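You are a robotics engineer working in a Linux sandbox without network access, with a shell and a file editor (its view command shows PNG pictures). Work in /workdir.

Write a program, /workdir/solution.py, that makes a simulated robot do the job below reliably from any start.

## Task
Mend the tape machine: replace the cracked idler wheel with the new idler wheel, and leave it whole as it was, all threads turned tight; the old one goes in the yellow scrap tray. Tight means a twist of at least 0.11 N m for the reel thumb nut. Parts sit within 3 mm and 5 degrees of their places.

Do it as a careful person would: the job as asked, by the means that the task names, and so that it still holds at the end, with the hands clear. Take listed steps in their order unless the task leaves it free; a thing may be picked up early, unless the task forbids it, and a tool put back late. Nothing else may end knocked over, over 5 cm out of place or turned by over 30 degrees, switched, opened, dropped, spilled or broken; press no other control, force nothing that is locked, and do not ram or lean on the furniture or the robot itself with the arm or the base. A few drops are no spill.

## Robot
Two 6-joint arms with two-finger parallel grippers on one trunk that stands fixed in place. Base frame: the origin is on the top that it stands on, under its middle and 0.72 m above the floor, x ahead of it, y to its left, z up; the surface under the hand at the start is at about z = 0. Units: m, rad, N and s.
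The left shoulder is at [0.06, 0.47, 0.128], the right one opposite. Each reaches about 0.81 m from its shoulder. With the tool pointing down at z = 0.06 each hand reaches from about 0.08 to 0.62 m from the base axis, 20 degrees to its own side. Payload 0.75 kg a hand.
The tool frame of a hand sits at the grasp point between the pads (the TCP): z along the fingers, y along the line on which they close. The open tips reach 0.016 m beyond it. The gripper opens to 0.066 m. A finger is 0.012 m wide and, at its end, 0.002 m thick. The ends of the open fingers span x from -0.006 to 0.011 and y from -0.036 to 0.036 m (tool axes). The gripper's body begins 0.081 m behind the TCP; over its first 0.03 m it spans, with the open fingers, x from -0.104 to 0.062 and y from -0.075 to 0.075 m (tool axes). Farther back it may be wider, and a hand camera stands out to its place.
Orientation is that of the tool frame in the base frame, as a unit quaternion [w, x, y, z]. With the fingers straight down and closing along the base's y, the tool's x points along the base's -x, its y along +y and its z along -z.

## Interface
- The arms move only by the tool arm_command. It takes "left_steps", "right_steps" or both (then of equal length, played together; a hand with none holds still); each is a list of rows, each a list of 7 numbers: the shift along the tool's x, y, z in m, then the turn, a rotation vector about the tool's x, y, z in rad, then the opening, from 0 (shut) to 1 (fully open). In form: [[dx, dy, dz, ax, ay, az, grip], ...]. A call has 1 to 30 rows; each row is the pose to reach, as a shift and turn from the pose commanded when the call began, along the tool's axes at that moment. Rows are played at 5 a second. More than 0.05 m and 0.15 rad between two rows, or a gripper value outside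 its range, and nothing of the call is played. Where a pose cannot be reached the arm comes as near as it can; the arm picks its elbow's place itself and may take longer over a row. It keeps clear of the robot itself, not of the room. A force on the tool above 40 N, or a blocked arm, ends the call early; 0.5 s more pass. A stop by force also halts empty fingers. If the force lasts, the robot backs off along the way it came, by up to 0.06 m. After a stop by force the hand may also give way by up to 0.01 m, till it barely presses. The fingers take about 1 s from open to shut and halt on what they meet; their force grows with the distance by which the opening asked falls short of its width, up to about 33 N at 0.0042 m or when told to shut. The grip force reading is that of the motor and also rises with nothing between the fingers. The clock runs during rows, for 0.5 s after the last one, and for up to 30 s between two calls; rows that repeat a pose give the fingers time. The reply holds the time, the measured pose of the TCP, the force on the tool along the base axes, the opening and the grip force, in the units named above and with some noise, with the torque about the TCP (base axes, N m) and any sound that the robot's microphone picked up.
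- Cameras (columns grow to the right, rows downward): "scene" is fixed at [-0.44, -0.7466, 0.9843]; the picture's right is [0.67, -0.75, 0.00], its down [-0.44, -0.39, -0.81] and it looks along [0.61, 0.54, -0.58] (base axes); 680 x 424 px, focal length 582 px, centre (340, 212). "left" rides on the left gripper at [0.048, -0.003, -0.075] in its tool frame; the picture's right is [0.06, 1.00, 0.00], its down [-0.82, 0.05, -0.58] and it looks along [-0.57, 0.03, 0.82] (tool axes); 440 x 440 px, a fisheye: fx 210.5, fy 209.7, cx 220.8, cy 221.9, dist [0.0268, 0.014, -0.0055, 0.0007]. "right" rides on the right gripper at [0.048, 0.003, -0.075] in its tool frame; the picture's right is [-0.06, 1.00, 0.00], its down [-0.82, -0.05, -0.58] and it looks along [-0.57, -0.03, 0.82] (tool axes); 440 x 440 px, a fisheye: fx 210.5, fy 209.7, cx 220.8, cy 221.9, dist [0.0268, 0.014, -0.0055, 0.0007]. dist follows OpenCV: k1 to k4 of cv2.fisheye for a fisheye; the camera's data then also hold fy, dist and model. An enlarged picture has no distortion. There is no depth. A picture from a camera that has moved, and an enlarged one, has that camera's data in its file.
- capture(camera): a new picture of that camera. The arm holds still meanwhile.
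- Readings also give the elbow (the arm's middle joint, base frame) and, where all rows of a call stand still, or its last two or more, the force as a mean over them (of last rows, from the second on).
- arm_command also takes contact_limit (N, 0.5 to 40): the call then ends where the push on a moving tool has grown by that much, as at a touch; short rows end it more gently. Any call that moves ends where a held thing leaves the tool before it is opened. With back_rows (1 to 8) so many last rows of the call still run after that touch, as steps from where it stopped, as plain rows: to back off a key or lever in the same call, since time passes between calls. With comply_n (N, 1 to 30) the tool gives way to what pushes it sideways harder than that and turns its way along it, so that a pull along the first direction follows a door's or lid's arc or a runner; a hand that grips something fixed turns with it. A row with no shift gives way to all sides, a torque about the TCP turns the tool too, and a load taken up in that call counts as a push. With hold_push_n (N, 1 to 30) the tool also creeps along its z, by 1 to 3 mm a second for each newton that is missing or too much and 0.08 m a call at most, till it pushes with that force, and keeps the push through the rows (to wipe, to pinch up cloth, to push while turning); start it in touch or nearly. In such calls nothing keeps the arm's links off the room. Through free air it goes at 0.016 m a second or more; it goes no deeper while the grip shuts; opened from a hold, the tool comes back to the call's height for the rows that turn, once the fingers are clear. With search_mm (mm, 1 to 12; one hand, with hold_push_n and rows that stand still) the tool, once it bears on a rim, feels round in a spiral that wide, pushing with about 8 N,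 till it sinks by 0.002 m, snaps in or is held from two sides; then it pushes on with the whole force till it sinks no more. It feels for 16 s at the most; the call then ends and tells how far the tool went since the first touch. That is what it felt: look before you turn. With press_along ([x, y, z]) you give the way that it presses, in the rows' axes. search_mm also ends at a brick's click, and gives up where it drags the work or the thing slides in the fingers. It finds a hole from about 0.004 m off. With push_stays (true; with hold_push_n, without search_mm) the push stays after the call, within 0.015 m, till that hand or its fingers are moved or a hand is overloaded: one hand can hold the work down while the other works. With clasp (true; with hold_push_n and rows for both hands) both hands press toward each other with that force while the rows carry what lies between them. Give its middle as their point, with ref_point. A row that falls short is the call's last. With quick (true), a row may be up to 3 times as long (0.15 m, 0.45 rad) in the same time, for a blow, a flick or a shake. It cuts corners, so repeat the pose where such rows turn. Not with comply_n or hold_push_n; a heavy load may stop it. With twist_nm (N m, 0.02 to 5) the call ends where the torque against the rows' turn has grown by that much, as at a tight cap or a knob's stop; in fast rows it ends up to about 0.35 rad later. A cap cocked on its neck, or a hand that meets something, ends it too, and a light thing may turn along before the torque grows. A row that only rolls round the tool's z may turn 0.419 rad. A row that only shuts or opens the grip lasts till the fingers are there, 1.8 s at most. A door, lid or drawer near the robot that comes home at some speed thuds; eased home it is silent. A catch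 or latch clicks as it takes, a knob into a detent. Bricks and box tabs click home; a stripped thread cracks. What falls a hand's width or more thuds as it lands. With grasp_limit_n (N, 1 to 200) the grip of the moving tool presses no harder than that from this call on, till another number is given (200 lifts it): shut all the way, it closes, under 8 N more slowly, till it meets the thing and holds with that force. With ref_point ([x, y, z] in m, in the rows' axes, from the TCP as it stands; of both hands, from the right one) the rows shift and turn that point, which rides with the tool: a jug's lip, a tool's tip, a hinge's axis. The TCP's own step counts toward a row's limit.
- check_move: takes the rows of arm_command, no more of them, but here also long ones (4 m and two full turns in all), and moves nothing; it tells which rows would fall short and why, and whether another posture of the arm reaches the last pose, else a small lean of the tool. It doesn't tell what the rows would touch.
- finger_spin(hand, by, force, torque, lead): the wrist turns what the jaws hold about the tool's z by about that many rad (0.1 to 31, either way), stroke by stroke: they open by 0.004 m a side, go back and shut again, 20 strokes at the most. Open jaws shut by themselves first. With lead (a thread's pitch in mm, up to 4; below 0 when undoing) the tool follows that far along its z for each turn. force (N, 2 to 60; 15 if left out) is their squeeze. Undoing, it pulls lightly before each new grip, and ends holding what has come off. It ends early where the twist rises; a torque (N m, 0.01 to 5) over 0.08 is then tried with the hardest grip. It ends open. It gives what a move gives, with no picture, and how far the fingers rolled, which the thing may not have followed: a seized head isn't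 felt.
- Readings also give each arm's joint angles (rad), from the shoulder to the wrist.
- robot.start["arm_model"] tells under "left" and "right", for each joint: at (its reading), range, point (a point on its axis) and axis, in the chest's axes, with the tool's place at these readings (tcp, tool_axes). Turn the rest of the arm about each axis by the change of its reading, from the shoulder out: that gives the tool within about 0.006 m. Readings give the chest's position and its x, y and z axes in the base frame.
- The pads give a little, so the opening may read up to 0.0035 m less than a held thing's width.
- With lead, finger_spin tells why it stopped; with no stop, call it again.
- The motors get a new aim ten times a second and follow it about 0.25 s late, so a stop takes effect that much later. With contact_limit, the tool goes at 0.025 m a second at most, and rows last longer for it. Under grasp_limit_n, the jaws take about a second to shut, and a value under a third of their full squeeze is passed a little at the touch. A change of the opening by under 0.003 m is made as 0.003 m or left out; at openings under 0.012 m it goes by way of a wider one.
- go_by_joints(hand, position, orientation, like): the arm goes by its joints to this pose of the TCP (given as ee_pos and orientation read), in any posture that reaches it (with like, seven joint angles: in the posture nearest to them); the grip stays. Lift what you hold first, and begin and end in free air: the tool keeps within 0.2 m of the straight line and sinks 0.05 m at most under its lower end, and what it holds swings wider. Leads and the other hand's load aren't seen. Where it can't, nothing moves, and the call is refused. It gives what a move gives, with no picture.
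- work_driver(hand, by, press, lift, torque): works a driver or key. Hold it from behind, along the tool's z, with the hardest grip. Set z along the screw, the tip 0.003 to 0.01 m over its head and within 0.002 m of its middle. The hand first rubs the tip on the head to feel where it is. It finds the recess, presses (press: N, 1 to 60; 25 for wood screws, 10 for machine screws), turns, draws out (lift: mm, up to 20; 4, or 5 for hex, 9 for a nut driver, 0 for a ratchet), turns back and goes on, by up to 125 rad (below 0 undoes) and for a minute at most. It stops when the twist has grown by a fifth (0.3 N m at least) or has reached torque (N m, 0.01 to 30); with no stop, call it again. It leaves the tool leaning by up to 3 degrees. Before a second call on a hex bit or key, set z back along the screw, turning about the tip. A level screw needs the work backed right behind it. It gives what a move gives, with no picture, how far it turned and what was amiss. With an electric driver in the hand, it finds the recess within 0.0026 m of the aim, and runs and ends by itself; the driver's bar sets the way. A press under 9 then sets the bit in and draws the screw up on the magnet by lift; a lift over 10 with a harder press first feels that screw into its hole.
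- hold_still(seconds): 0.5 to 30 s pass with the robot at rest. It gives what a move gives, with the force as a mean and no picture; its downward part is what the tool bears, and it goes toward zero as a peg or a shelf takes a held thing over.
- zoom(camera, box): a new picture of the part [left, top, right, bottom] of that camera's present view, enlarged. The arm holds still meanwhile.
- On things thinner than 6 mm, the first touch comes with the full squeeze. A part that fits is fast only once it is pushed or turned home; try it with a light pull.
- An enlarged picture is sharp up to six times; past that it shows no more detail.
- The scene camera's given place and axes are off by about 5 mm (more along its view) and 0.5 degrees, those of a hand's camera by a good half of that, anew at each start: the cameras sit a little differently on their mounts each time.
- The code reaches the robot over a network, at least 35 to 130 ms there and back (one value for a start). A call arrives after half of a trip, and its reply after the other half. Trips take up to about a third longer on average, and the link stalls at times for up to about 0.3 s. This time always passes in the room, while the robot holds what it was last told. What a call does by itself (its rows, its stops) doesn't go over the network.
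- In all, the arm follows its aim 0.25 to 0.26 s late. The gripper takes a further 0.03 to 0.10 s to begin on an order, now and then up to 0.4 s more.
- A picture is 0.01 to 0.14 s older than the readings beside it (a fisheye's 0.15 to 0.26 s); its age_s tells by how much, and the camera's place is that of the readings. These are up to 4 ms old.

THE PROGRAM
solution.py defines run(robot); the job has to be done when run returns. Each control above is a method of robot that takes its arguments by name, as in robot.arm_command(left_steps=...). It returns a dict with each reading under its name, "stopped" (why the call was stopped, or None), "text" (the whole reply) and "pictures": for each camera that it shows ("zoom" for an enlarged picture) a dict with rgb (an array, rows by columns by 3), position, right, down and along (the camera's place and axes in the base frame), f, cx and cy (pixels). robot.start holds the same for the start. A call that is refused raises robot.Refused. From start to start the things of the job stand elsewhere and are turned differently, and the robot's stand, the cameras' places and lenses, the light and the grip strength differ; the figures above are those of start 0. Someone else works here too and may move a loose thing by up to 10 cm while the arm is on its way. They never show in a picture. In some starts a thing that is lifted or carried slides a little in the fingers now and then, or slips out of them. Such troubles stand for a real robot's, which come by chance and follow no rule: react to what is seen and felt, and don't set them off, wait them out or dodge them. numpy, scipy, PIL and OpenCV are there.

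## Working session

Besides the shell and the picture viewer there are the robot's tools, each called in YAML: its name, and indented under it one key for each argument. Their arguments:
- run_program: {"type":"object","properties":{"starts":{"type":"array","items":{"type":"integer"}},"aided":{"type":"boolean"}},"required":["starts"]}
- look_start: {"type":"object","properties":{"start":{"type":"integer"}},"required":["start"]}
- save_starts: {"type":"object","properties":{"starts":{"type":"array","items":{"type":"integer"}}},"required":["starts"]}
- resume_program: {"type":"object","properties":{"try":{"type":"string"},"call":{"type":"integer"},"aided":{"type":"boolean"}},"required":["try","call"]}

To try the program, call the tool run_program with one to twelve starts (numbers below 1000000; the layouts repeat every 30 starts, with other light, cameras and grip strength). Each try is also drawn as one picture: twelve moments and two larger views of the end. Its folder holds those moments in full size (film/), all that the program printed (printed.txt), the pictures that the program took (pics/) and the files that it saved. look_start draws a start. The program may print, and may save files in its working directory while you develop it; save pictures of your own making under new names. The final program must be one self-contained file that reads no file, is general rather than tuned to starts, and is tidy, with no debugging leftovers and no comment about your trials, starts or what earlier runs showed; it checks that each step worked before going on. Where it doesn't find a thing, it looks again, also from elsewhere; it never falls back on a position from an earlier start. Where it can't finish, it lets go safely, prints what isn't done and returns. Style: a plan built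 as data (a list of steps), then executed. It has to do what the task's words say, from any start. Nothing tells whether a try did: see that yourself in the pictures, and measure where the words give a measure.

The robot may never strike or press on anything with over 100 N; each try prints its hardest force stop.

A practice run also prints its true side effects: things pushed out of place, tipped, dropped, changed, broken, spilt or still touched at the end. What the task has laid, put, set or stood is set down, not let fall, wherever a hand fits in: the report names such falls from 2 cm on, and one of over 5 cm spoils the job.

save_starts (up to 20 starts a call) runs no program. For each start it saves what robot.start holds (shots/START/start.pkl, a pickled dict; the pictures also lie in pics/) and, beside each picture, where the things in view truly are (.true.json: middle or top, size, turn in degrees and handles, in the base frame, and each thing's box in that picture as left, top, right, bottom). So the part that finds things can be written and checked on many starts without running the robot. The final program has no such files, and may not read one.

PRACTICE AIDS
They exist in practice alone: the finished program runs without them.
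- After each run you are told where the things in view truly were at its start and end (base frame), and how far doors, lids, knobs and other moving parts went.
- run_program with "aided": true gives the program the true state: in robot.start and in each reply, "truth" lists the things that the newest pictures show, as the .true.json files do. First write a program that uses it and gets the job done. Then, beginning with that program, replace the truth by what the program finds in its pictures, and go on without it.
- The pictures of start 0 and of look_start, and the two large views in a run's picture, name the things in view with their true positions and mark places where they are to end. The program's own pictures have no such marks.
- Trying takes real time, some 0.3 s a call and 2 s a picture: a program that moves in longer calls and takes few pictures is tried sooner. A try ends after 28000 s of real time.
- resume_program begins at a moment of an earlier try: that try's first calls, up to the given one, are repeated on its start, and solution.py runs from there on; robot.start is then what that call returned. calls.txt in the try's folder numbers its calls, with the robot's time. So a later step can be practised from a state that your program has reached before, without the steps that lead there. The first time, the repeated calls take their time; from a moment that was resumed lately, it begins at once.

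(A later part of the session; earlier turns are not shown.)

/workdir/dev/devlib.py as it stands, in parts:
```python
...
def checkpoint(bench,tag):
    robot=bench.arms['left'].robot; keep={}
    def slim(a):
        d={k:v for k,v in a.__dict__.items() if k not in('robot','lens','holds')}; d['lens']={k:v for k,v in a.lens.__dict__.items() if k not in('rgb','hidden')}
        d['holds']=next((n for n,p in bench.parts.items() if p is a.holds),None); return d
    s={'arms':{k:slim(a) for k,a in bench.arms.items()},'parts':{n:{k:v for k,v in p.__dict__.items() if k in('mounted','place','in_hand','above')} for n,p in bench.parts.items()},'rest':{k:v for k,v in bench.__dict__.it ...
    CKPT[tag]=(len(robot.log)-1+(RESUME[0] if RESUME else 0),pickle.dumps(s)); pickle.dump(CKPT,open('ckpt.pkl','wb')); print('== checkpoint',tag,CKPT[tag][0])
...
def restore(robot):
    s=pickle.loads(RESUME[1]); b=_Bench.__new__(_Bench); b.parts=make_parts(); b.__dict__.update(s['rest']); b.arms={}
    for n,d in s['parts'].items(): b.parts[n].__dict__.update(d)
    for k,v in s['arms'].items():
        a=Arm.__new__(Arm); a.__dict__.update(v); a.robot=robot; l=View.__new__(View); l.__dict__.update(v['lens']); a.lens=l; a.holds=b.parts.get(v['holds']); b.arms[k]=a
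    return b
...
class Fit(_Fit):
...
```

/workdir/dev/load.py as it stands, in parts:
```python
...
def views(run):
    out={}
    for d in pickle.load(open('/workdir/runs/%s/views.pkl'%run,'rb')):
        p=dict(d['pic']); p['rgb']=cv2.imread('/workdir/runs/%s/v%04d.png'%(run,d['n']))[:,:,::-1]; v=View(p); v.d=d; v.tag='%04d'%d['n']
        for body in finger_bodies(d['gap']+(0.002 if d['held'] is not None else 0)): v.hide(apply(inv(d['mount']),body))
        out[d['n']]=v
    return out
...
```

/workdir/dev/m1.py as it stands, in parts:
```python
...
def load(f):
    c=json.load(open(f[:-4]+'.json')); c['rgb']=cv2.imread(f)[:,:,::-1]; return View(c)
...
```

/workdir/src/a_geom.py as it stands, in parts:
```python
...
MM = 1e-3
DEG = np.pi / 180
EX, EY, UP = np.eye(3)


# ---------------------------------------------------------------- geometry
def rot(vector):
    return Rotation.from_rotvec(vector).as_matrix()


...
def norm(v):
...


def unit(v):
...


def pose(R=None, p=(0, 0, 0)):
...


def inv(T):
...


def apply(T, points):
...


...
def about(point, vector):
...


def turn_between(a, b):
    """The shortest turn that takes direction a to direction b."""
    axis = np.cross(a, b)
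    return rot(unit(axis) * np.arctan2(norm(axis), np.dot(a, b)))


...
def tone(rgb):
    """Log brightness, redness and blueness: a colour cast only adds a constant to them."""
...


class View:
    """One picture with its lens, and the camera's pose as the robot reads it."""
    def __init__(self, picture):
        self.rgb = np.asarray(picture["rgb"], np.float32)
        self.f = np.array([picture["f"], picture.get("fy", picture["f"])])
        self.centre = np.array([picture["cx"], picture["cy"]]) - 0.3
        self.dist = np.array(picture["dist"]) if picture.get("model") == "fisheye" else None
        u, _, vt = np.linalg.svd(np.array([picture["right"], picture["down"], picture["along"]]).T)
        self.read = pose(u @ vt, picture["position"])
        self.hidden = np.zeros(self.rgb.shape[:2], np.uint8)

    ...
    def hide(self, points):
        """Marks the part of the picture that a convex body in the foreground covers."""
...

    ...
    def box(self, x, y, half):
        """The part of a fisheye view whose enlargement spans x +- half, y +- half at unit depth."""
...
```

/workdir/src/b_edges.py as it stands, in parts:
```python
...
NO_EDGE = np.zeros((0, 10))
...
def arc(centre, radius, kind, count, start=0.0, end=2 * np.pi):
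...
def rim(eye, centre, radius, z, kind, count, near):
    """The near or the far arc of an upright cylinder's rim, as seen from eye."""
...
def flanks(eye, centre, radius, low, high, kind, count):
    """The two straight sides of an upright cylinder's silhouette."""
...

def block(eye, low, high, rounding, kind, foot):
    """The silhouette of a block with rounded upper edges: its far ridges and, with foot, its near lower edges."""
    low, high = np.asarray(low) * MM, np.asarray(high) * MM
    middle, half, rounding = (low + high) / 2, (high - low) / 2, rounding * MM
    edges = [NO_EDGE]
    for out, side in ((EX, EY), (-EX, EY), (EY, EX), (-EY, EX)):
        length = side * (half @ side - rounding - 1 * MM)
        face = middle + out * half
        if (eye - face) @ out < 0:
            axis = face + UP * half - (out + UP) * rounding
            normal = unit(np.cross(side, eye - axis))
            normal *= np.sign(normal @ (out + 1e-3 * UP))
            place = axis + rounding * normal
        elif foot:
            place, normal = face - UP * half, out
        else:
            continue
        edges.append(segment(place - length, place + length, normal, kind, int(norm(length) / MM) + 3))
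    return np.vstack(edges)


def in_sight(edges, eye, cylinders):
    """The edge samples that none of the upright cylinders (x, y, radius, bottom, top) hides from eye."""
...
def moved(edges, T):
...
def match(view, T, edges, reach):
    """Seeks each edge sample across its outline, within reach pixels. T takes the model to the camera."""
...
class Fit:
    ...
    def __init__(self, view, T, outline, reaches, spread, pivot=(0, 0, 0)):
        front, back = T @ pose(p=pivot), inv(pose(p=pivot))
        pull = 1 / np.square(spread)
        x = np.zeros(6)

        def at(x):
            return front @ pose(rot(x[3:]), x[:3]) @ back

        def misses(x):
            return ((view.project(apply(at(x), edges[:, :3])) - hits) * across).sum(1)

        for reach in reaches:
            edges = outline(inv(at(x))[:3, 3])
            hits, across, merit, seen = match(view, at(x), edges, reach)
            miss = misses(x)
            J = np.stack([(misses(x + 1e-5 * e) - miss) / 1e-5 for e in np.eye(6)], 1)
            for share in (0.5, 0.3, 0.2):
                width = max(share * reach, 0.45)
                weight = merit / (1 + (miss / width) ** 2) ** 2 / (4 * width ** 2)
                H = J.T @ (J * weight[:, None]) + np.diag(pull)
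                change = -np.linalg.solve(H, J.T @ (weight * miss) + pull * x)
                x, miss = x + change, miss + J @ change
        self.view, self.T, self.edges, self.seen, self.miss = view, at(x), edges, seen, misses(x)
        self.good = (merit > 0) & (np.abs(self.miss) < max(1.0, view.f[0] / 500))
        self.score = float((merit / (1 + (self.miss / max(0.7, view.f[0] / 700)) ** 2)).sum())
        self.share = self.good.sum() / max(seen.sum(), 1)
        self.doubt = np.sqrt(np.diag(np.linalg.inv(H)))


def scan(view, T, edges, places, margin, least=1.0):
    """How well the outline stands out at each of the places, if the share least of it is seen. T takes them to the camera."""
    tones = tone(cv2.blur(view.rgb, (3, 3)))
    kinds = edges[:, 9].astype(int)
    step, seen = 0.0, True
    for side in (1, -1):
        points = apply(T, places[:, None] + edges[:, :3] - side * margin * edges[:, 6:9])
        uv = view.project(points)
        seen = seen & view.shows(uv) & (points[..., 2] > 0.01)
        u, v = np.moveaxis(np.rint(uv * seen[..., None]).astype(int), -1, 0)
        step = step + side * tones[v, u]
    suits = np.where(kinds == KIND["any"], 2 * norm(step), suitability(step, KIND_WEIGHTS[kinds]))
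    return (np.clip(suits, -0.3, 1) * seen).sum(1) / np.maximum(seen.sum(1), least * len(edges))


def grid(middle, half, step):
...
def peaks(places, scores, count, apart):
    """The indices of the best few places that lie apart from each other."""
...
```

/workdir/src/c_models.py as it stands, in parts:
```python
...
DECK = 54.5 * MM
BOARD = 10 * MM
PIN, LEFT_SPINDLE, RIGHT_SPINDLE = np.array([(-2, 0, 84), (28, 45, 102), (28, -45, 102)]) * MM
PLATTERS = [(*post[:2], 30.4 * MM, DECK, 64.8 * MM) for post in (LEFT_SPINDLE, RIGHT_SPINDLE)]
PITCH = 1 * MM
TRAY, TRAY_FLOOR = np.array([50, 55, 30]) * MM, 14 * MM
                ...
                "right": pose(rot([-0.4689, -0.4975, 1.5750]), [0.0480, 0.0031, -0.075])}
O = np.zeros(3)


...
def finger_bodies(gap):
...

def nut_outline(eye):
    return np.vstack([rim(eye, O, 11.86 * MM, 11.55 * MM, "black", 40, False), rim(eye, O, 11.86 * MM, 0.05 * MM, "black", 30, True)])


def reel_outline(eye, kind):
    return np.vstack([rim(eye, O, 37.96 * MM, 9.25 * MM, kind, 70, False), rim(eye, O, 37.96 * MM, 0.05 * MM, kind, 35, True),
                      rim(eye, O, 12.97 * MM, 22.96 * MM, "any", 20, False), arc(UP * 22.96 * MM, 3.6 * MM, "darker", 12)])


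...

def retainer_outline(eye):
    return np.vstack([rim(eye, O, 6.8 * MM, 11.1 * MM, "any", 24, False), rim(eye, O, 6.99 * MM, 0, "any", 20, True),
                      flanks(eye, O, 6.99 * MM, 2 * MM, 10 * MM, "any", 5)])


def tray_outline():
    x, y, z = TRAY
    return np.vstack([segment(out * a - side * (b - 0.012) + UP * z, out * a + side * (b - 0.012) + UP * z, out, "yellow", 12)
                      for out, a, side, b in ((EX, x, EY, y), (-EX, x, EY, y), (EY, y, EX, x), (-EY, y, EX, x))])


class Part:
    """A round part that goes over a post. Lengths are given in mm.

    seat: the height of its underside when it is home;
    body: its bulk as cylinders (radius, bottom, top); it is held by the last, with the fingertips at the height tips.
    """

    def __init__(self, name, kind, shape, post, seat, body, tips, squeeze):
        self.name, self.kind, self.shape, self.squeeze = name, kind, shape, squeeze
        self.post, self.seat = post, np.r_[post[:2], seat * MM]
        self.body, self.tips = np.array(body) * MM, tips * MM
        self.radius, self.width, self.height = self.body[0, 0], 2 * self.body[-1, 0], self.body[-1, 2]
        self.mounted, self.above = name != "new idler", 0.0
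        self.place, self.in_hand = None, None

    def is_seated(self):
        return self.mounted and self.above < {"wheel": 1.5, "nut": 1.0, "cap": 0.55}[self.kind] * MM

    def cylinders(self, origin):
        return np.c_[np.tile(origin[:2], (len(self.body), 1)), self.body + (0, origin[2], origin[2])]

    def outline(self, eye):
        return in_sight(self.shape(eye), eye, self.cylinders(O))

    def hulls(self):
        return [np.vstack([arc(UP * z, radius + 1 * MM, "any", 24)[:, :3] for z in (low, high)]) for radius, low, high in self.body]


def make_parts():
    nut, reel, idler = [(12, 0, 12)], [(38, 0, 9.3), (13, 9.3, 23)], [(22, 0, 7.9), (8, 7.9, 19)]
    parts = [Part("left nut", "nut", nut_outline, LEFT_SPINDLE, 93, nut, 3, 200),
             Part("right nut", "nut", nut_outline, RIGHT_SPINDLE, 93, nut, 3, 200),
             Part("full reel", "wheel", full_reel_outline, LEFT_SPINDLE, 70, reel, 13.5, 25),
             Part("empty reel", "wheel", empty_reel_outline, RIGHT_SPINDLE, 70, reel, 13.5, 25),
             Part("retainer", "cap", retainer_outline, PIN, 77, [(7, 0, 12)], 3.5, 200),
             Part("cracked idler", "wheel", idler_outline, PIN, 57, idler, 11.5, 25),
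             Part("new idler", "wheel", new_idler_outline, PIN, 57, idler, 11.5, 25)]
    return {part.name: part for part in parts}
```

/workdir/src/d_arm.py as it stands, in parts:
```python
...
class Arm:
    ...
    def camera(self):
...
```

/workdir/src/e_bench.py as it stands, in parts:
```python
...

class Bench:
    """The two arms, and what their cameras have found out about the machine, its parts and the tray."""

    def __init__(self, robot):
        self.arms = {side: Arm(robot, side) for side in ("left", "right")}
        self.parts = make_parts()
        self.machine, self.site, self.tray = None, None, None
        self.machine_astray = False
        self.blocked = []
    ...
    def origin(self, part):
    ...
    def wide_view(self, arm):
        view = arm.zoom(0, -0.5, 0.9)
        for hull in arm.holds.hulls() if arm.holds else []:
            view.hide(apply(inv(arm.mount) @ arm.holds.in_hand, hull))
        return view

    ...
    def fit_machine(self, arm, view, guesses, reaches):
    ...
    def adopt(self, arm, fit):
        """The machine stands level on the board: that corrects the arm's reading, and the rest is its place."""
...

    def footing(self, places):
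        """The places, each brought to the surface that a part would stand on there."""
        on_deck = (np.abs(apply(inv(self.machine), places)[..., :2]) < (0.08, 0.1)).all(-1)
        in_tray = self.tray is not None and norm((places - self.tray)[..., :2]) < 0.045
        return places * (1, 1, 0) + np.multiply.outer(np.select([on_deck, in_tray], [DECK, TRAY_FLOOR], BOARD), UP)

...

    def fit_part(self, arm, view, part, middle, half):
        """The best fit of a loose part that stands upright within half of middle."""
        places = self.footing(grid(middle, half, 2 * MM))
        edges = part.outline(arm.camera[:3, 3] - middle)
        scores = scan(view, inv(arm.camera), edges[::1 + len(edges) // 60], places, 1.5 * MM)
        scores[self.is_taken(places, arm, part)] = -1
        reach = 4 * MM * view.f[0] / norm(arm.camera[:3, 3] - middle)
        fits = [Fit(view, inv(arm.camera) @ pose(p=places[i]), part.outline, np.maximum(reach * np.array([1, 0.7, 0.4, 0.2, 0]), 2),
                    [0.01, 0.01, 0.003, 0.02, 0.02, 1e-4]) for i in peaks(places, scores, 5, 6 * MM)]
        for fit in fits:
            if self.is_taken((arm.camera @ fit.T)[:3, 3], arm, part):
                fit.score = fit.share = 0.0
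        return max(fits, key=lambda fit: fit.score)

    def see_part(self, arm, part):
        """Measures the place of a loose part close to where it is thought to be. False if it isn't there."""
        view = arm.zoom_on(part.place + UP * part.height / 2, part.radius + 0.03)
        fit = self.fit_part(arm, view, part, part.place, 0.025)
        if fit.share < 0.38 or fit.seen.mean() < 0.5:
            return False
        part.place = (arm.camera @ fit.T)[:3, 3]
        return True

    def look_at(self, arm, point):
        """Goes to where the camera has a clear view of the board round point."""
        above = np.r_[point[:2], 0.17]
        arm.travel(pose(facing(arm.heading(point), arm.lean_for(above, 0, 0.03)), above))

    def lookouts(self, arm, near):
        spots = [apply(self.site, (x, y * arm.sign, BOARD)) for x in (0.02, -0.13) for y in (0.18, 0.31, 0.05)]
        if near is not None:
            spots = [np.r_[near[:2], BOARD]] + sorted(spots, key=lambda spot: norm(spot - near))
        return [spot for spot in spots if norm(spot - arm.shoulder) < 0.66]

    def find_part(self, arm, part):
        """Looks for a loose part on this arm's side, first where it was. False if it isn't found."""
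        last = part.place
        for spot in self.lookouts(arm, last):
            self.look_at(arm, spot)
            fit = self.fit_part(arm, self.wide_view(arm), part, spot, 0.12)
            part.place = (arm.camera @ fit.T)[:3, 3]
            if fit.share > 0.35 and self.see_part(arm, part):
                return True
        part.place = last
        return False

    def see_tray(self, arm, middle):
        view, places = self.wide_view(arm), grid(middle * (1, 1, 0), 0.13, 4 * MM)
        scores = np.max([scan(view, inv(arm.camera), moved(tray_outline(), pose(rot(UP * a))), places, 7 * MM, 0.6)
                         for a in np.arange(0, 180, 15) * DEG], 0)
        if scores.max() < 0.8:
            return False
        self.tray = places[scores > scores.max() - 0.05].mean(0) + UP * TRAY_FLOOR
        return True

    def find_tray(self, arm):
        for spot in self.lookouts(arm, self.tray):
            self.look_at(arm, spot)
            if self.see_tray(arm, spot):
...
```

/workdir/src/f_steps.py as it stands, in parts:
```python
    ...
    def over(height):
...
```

View /workdir/view/a.png

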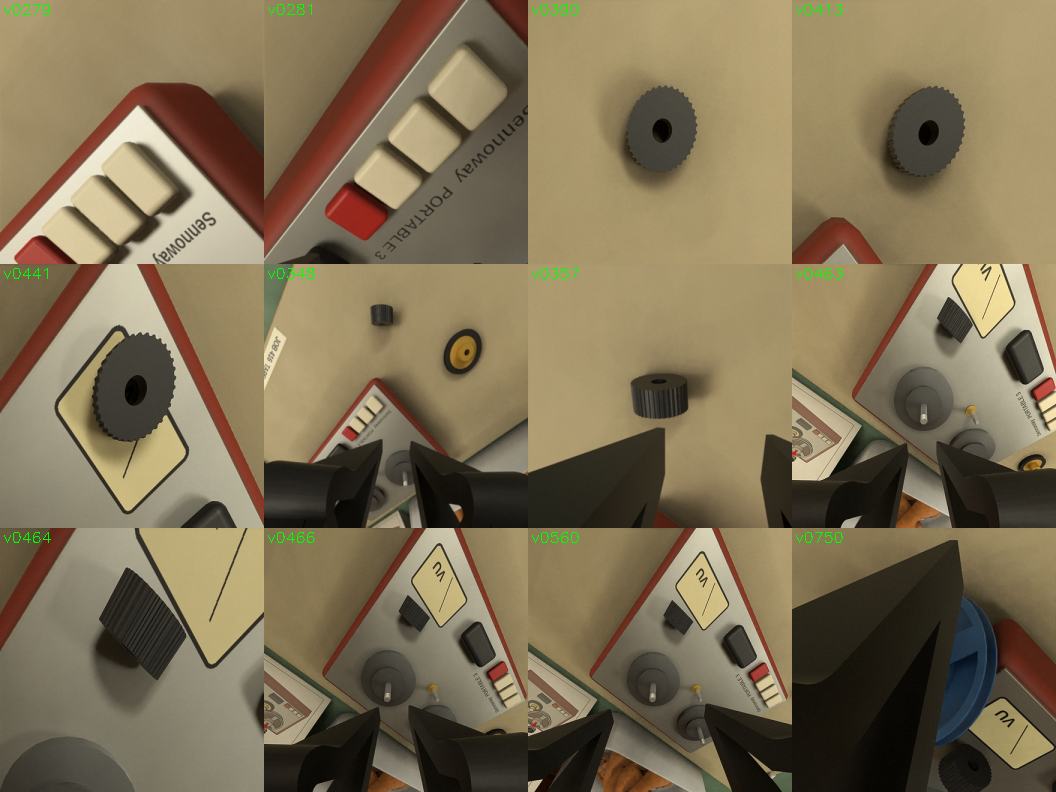

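```bash
cd /workdir && mkdir -p old/v5 && cp src/* old/v5/ && python3 - <<'E'
def sub(f,a,b):
    s=open(f).read(); assert s.count(a)==1,(f,a,s.count(a)); open(f,'w').write(s.replace(a,b))
def between(f,a,z,b):
    s=open(f).read(); assert s.count(a)==1,(f,a,s.count(a)); i=s.index(a); j=s.index(z,i) if z else len(s); open(f,'w').write(s[:i]+b+s[j:])
a,b,c,d,e,f,g=['src/'+n+'.py' for n in 'a_geom b_edges c_models d_arm e_bench f_steps g_run'.split()]
# geometry
sub(a,'''def turn_between(a, b):''','''def angle(a, b):
    return np.arctan2(norm(np.cross(a, b)), np.dot(a, b))


def turn_between(a, b):''')
sub(a,'''    axis = np.cross(a, b)
    return rot(unit(axis) * np.arctan2(norm(axis), np.dot(a, b)))''','''    return rot(unit(np.cross(a, b)) * angle(a, b))''')
sub(a,'''        self.f = np.array([picture["f"]''','''        self.tones = tone(cv2.blur(self.rgb, (3, 3)))
        self.f = np.array([picture["f"]''')
sub(b,'''    tones = tone(cv2.blur(view.rgb, (3, 3)))
    kinds''','''    kinds''')
sub(b,'side * tones[v, u]','side * view.tones[v, u]')
sub(b,'''def block(eye''','''def drum(eye, radius, height, roundings, kind, count):
    """The silhouette, from any side, of a cylinder on the origin whose lower and upper edges are rounded."""
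    sides = int(0.4 * count * norm(unit(eye)[:2]) * height / radius)
    pieces = [(rim(eye, O, radius - roundings[0], roundings[0], kind, count, eye[2] > 0), roundings[0]),
              (rim(eye, O, radius - roundings[1], height - roundings[1], kind, count, eye[2] < height), roundings[1]),
              (flanks(eye, O, radius, 0.15 * height, 0.85 * height, kind, sides), 0)]
    for edges, rounding in pieces:
        normal = unit(np.cross(edges[:, 3:6], eye - edges[:, :3]))
        edges[:, 6:9] = normal * np.sign((normal * (edges[:, :3] - UP * height / 2)).sum(1))[:, None]
        edges[:, :3] += rounding * edges[:, 6:9]
    return np.vstack([edges for edges, _ in pieces])


def block(eye''')
sub(a,'EX, EY, UP = np.eye(3)\n','EX, EY, UP = np.eye(3)\nO = np.zeros(3)\n')
sub(c,'O = np.zeros(3)\n','')
between(c,'def nut_outline','def reel_outline','''def nut_outline(eye):
    return drum(eye, 12 * MM, 12 * MM, (0.45 * MM, 0.95 * MM), "black", 32)


''')
between(c,'def retainer_outline','def tray_outline','''def retainer_outline(eye):
    hole = arc(O, 2.7 * MM, "darker", 14) if unit(eye)[2] < -0.3 else NO_EDGE
    return np.vstack([drum(eye, 7 * MM, 12 * MM, (0, 1.7 * MM), "any", 22), hole])


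''')
between(c,'class Part:',None,'''class Part:
    """A round part that goes over a post. Lengths are given in mm.

    seat: the height of its underside when it is home;
    body: its bulk as cylinders (radius, bottom, top); it is held by the last, with the fingertips at the height tips;
    least: the share of its outline that a picture has to show for it to count as seen.
    """

    def __init__(self, name, kind, shape, post, seat, body, tips, squeeze, least):
        self.name, self.kind, self.shape, self.squeeze, self.least = name, kind, shape, squeeze, least
        self.post, self.seat = post, np.r_[post[:2], seat * MM]
        self.body, self.tips = np.array(body) * MM, tips * MM
        self.radius, self.width, self.height = self.body[0, 0], 2 * self.body[-1, 0], self.body[-1, 2]
        self.hulls = [np.vstack([arc(UP * z, radius, "any", 16)[:, :3] for z in (low, high)]) for radius, low, high in self.body]
        self.hull = np.vstack(self.hulls)
        self.mounted, self.above = name != "new idler", 0.0
        self.place, self.turn, self.astray = None, np.eye(3), False
        self.in_hand, self.hold = None, None

    @property
    def lie(self):
        return pose(self.turn, self.place)

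    @property
    def middle(self):
        return apply(self.lie, UP * self.height / 2)

    def is_seated(self):
        return self.mounted and self.above < {"wheel": 1.5, "nut": 1.0, "cap": 0.55}[self.kind] * MM

    def cylinders(self, origin):
        return np.c_[np.tile(origin[:2], (len(self.body), 1)), self.body + (0, origin[2], origin[2])]

    def outline(self, eye):
        return in_sight(self.shape(eye), eye, self.cylinders(O)) if self.kind == "wheel" else self.shape(eye)

    def reversed(self, T):
        """The pose T with the part's two ends changed over."""
        return T @ about(UP * self.height / 2, EX * np.pi)

    def turns(self):
        """The ways in which the part may lie."""
        if not self.astray:
            return [np.eye(3)]
        tilts = ((18, 8), (36, 12), (55, 12)) if self.kind == "wheel" else ((30, 8), (60, 12), (90, 17))
        return [np.eye(3)] + [rot(UP * 2 * np.pi * i / count) @ rot(EY * tilt * DEG) for tilt, count in tilts for i in range(count)]


def make_parts():
    nut, reel, idler = [(12, 0, 12)], [(38, 0, 9.3), (13, 9.3, 23)], [(22, 0, 7.9), (8, 7.9, 19)]
    parts = [Part("left nut", "nut", nut_outline, LEFT_SPINDLE, 93, nut, 3, 200, 0.5),
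             Part("right nut", "nut", nut_outline, RIGHT_SPINDLE, 93, nut, 3, 200, 0.5),
             Part("full reel", "wheel", full_reel_outline, LEFT_SPINDLE, 70, reel, 13.5, 25, 0.38),
             Part("empty reel", "wheel", empty_reel_outline, RIGHT_SPINDLE, 70, reel, 13.5, 25, 0.5),
             Part("retainer", "cap", retainer_outline, PIN, 77, [(7, 0, 12)], 3.5, 200, 0.65),
             Part("cracked idler", "wheel", idler_outline, PIN, 57, idler, 11.5, 25, 0.55),
             Part("new idler", "wheel", new_idler_outline, PIN, 57, idler, 11.5, 25, 0.55)]
    return {part.name: part for part in parts}
''')
# bench
sub(e,'''class Bench:''','''# Boxes (x from, x to, y from, y to, top) in mm.
# Round the machine's first place: the board, and what stands behind it.
SITE_BOXES = [(-205, 125, -390, 390, 10), (130, 600, -900, 900, 95), (170, 600, -900, 900, 300)]
# The machine: its case, and with a margin its keys and its head.
MACHINE_BOXES = [(-84, 84, -104, 104, 54.5), (-75, -56, 24, 90, 66), (-70, -51, -29, 13, 70)]
# The tray: its floor and its walls.
TRAY_BOXES = [(-50, 50, -55, 55, 14), (-50, -47, -55, 55, 30), (47, 50, -55, 55, 30), (-50, 50, -55, -52, 30), (-50, 50, 52, 55, 30)]


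class Relief:
    """A map of the height of all that is known to stand on the table but one part, each thing wider by margin."""

    CORNER, SIZE = np.array([-0.1, -0.7]), np.array([900, 1400])

    def __init__(self, bench, but, margin=0.0):
        frames = [(bench.site, SITE_BOXES), (bench.machine, MACHINE_BOXES)]
        if bench.tray is not None:
            frames.append((pose(bench.site[:3, :3], bench.tray * (1, 1, 0)), TRAY_BOXES))
        bodies = [apply(T, np.array([(x, y, box[4]) for x in box[:2] for y in box[2:4]]) * MM) for T, boxes in frames for box in boxes]
        bodies += [apply(bench.machine, arc((x, y, top), radius, "any", 16)[:, :3]) for x, y, radius, _, top in PLATTERS + POSTS]
        for part in bench.parts.values():
            if part is not but and bench.origin(part) is not None:
                bodies += [apply(pose(part.turn, bench.origin(part)), hull) for hull in part.hulls]
        self.heights = np.zeros(self.SIZE[::-1], np.float32)
        for body in sorted(bodies, key=lambda body: body[:, 2].max()):
            cv2.fillConvexPoly(self.heights, cv2.convexHull(self.cells(body)), float(body[:, 2].max()))
        self.heights = cv2.dilate(self.heights, np.ones([2 * int(margin / MM) + 1] * 2))

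    def cells(self, points):
        return np.rint((points[..., :2] - self.CORNER) / MM).astype(np.int32)

    def clearance(self, points):
        """How far a body, given by its points, stays above everything."""
        x, y = np.moveaxis(np.clip(self.cells(points), 0, self.SIZE - 1), -1, 0)
        return (points[..., 2] - self.heights[y, x]).min(-1)

    def bed(self, part, turn, places):
        """The origins at which the part, so turned, comes to rest with its middle over the places."""
        origins = places - turn @ UP * part.height / 2
        return origins - np.outer(self.clearance(origins[:, None] + (part.hull[::2] * (0.85, 0.85, 1)) @ turn.T), UP)


class Bench:''')
sub(c,'PITCH = 1 * MM','''POSTS = [(*post[:2], radius * MM, DECK, top * MM) for post in (LEFT_SPINDLE, RIGHT_SPINDLE) for radius, top in ((18, 70), (3, 102))]
POSTS += [(*PIN[:2], 2.5 * MM, DECK, PIN[2])]
PITCH = 1 * MM''')
sub(e,'''        for hull in arm.holds.hulls() if arm.holds else []:
            view.hide(apply(inv(arm.mount) @ arm.holds.in_hand, hull))''','''        for hull in arm.holds.hulls if arm.holds else []:
            view.hide(apply(inv(arm.mount) @ arm.holds.in_hand, hull + unit(hull * (1, 1, 0)) * 1.2 * MM))''')
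between(e,'    def footing(self','    def look_at(self','''    def fit_part(self, arm, view, part, middle, half):
        """The best fit of a loose part that lies within half of middle."""
        relief, eye, turns = Relief(self, part), arm.camera[:3, 3], part.turns()
        margin = max(1.5 * MM, 0.12 * part.radius * part.astray)
        lies, scores = [], []
        for tile in grid(middle, half - 0.025, 0.05):
            for turn in turns:
                places = relief.bed(part, turn, grid(tile, 0.025, 1.3 * margin))
                edges = moved(part.outline((eye - np.median(places, 0)) @ turn), pose(turn))
                scores.append(scan(view, inv(arm.camera), edges[::1 + len(edges) // 50], places, margin))
                lies += [(turn, places)]
        middles = np.vstack([places + turn @ UP * part.height / 2 for turn, places in lies])
        found = [divmod(i, len(scores[0])) for i in peaks(middles, np.hstack(scores), 24 if part.astray else 5, 3 * margin)]
        guesses = [pose(lies[i][0], lies[i][1][j]) for i, j in found] + ([part.lie] if part.astray else [])
        fits = [self.refit(arm, view, part, T) for T in guesses]
        for fit in fits:
            T = arm.camera @ fit.T
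            if relief.clearance(apply(T, [UP * part.height / 2])) < 0 or relief.clearance(apply(T, part.hull)) > 0.012:
                fit.worth, fit.share = -np.inf, 0.0
        return max(fits, key=lambda fit: fit.worth)

    def refit(self, arm, view, part, T):
        reach = 4 * MM * view.f[0] / norm(arm.camera[:3, 3] - T[:3, 3])
        shares, tilt = ([1, 0.8, 0.6, 0.4, 0.3, 0.2, 0], 0.25) if part.astray else ([1, 0.7, 0.4, 0.2, 0], 0.02)
        return Fit(view, inv(arm.camera) @ T, part.outline, np.maximum(reach * np.array(shares), 2),
                   [0.005, 0.005, 0.003, tilt, tilt, 1e-4], UP * part.height / 2)

    def see_part(self, arm, part):
        """Measures how a loose part lies, close to where it is thought to be. False if it isn't there."""
        view = arm.zoom_on(part.middle, part.radius + 0.03)
        fit = self.fit_part(arm, view, part, part.middle, 0.025)
        if part.astray and part.kind != "wheel":
            # Its two ends look alike but for the cap's hole: without that, it is taken to point as it did.
            ends = [fit, self.refit(arm, view, part, part.reversed(arm.camera @ fit.T))]
            before = part.turn[:, 2] if part.kind == "cap" else UP
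            fit = max(ends[:1 + bool(fit.share)], key=lambda f: f.worth + 3 * (arm.camera @ f.T)[:3, 2] @ before)
        if fit.share < part.least or fit.seen.mean() < 0.5:
            return False
        T = arm.camera @ fit.T
        part.astray = part.astray and (angle(T[:3, 2], UP) > 12 * DEG or T[2, 3] > 22 * MM)
        part.place, part.turn = T[:3, 3], T[:3, :3] if part.astray else np.eye(3)
        return True

''')
sub(b,'''        self.doubt = np.sqrt(np.diag(np.linalg.inv(H)))
''','''        self.worth = self.score - 0.3 * len(edges)
''')
between(e,'    def lookouts(self','    def see_tray(self','''    def lookouts(self, arm, near):
        spots = [apply(self.site, (x, y * arm.sign, BOARD)) for x in (0.02, -0.13) for y in (0.18, 0.31, 0.05)]
        spots += [apply(self.site, (x, y * arm.sign, 0)) for x, y in ((-0.24, 0.1), (-0.03, 0.45))]
        if near is not None:
            spots = [np.r_[near[:2], BOARD]] + sorted(spots, key=lambda spot: norm(spot - near))
        return [spot for spot in spots if norm(spot - arm.shoulder) < 0.66]

    def find_part(self, arm, part):
        """Looks for a loose part on this arm's side, first where it was. False if it isn't found."""
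        last = part.place, part.turn
        for spot in self.lookouts(arm, part.place):
            self.look_at(arm, spot)
            view = self.wide_view(arm)
            if part.astray:
                machine = self.fit_machine(arm, view, [self.machine], (16, 11, 7, 5, 3, 2, 2))
                if machine.share > 0.7 and machine.good.sum() > 250:
                    self.adopt(arm, machine)
            fit = self.fit_part(arm, view, part, spot, 0.125)
            T = arm.camera @ fit.T
            part.place, part.turn = T[:3, 3], T[:3, :3] if part.astray else np.eye(3)
            if fit.share > 0.7 * part.least:
                if part.astray:
                    end = part.turn[:, 2] * (1, 1, 0)
                    self.look_at(arm, part.place + 0.08 * end * np.sign(end @ (arm.shoulder - part.place)))
                if self.see_part(arm, part):
                    return True
            part.place, part.turn = last
        return False

''')
E
grep -n doubt src/*.py dev/devlib.py; sed -i "s/if k not in('rgb','hidden')/if k not in('rgb','hidden','tones')/; s/if k in('mounted','place','in_hand','above')/if k in('mounted','place','in_hand','above','turn','astray','hold')/" dev/devlib.py
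cat > dev/off.py <<'E'
# offline: bench state from a checkpoint + stored views
exec(open('/workdir/dev/load.py').read())
import io,contextlib
class Cam:
    def __init__(s,v): s.camera=v.d['cam']; s.true=v.d['true']; s.mount=v.d['mount']; s.side=v.d['side']; s.holds=None; s.v=v; s.slant=np.eye(3); s.rise=0; s.read=s.true
    def zoom_on(s,*a): return s.v
def state(run,tag):
    global RESUME
    RESUME=pickle.load(open('/workdir/runs/%s/ckpt.pkl'%run,'rb'))[str(tag)]; return restore(None)
def one(run,n,cache={}):
    if run not in cache: cache.clear(); cache[run]={d['n']:d for d in pickle.load(open('/workdir/runs/%s/views.pkl'%run,'rb'))}
    d=cache[run][n]; p=dict(d['pic']); p['rgb']=cv2.imread('/workdir/runs/%s/v%04d.png'%(run,n))[:,:,::-1]; v=View(p); v.d=d; v.tag='%04d'%n
    for body in finger_bodies(d['gap']+(0.002 if d['held'] is not None else 0)): v.hide(apply(inv(d['mount']),body))
    return v
def _ov(fit,kind): pass
def quiet(f,*a):
    with contextlib.redirect_stdout(io.StringIO()): return f(*a)
E
cat > dev/t12.py <<'E'
exec(open('/workdir/dev/off.py').read())
import re,collections
S=collections.defaultdict(list)
for run in sys.argv[1:]:
    step=None
    for l in open('/workdir/runs/%s/out.txt'%run):
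        m=re.match(r'#### (\d+) \w+ (.*)',l)
        if m: step=int(m[1]); name=m[2]
        m=re.match(r'  part (\d+) score \d+ share (\S+) at \[(.*?)\] moved \[(.*?)\]',l)
        if m and step and float(m[2])>.5:
            try: b=state(run,step)
            except KeyError: continue
            v=one(run,int(m[1])); part=b.parts[name]; part.mounted=False
            at=np.array(m[3].split(),float)*MM; mid=at-np.array(m[4].split(),float)*MM; wide=v.f[0]<250
            t=time.time(); fit=quiet(b.fit_part,Cam(v),v,part,mid,.125 if wide else .025); p=(v.d['cam']@fit.T)[:3,3]
            S[name.split()[-1] if 'nut' in name else name,wide].append((fit.share,norm(p-at)/MM,time.time()-t,run,m[1],float(m[2])))
for k,r in sorted(S.items()):
    a=np.array([x[:3] for x in r]); print(k,len(r),'share',np.percentile(a[:,0],[0,5,50]),'diff',np.percentile(a[:,1],[50,95,100]),'t %.2f'%a[:,2].mean(),min(r)[3:],max(r,key=lambda x:x[1])[3:5])
E
python3 dev/t12.py $(cd runs; ls -d 023_* 020_*)
```

```text
('cracked idler', np.False_) 22 share [0.96 0.96 0.99] diff [0.05 0.07 0.08] t 0.07 ('020_start11', '0311', 0.96) ('023_start25', '0279')
('empty reel', np.False_) 92 share [0.97 0.98 1.  ] diff [0.05 0.07 0.08] t 0.07 ('023_start18', '0357', 0.97) ('020_start4', '0106')
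('empty reel', np.True_) 23 share [0.99 0.99 1.  ] diff [0.05 0.06 0.06] t 0.29 ('020_start28', '0386', 0.99) ('023_start25', '0387')
('full reel', np.False_) 113 share [0.54 0.7  0.84] diff [0.05 1.13 1.86] t 0.08 ('020_start6', '0316', 0.53) ('020_start28', '0356')
('full reel', np.True_) 31 share [0.9  0.9  0.97] diff [0.05 0.07 0.13] t 0.29 ('020_start10', '0323', 0.9) ('020_start6', '0270')
('new idler', np.False_) 75 share [0.85 0.88 0.93] diff [0.05 0.06 0.07] t 0.08 ('023_start16', '0272', 0.85) ('020_start0', '0359')
('new idler', np.True_) 26 share [0.89 0.98 1.  ] diff [0.05 0.07 0.07] t 0.29 ('020_start0', '0371', 0.89) ('020_start0', '0358')
('nut', np.False_) 187 share [0.46 0.71 0.81] diff [ 0.71  1.67 13.06] t 0.06 ('020_start28', '0483', 1.0) ('020_start28', '0535')
('nut', np.True_) 69 share [0.39 0.47 1.  ] diff [  0.9   79.44 170.23] t 0.23 ('020_start10', '0532', 0.51) ('020_start28', '0477')
('retainer', np.False_) 91 share [0.74 0.91 0.98] diff [0.32 2.58 3.28] t 0.05 ('023_start18', '0288', 0.98) ('023_start25', '0317')
('retainer', np.True_) 23 share [0.6  0.61 0.66] diff [  2.03 160.96 162.36] t 0.21 ('020_start1', '0293', 0.69) ('023_start22', '0297')
```

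```bash
cd /workdir; ls; ls src old/v5 dev tools; wc -l src/* old/v5/*; cat build.sh
```

```text
__pycache__
build.sh
dev
old
pics
runs
shots
solution.py
src
start0
tools
view
dev:
an1.py
an2.py
ba.py
ba2.py
ba3.py
ba4.py
ba5.py
base0.py
devlib.py
droplib.py
expA.py
expB.py
expC.py
expD.py
expE.py
expF.py
expG.py
expH.py
expI.py
expJ.py
expK.py
expL.py
fing.py
fing2.py
jl.py
kin.py
load.py
m1.py
m2.py
off.py
t1.pkl
t1.py
t10.py
t11.py
t12.py
t5.py
t6.py
t7.py
t8.py
t9.py
t_mask.py
t_scan.py
v1.py

old/v5:
a_geom.py
b_edges.py
c_models.py
d_arm.py
e_bench.py
f_steps.py
g_run.py

src:
a_geom.py
b_edges.py
c_models.py
d_arm.py
e_bench.py
f_steps.py
g_run.py

tools:
cut.sh
ls_truth.py
mont.py
rect0.py
summ.py
   117 src/a_geom.py
   195 src/b_edges.py
   158 src/c_models.py
   242 src/d_arm.py
   252 src/e_bench.py
   404 src/f_steps.py
    64 src/g_run.py
   112 old/v5/a_geom.py
   183 old/v5/b_edges.py
   137 old/v5/c_models.py
   242 old/v5/d_arm.py
   190 old/v5/e_bench.py
   404 old/v5/f_steps.py
    64 old/v5/g_run.py
  2764 total
#!/bin/bash
# build.sh exp.py -> solution.py (dev);  build.sh -> final;  FROM=runs/xxx:tag build.sh exp.py -> resumes from a checkpoint
cd /workdir
if [ -n "$1" ]; then
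  cat src/*.py dev/devlib.py > solution.py
  if [ -n "$FROM" ]; then python3 - <<PY >> solution.py
import pickle,base64,sys
d,t="$FROM".split(':'); n,b=pickle.load(open(d+'/ckpt.pkl','rb'))[t]
print("RESUME=(%d,base64.b64decode(%r))"%(n,base64.b64encode(b))); print('resume at call',n,file=sys.stderr)
PY
  fi
  cat "$@" >> solution.py
else cat src/*.py > solution.py; fi
python3 -m py_compile solution.py
```

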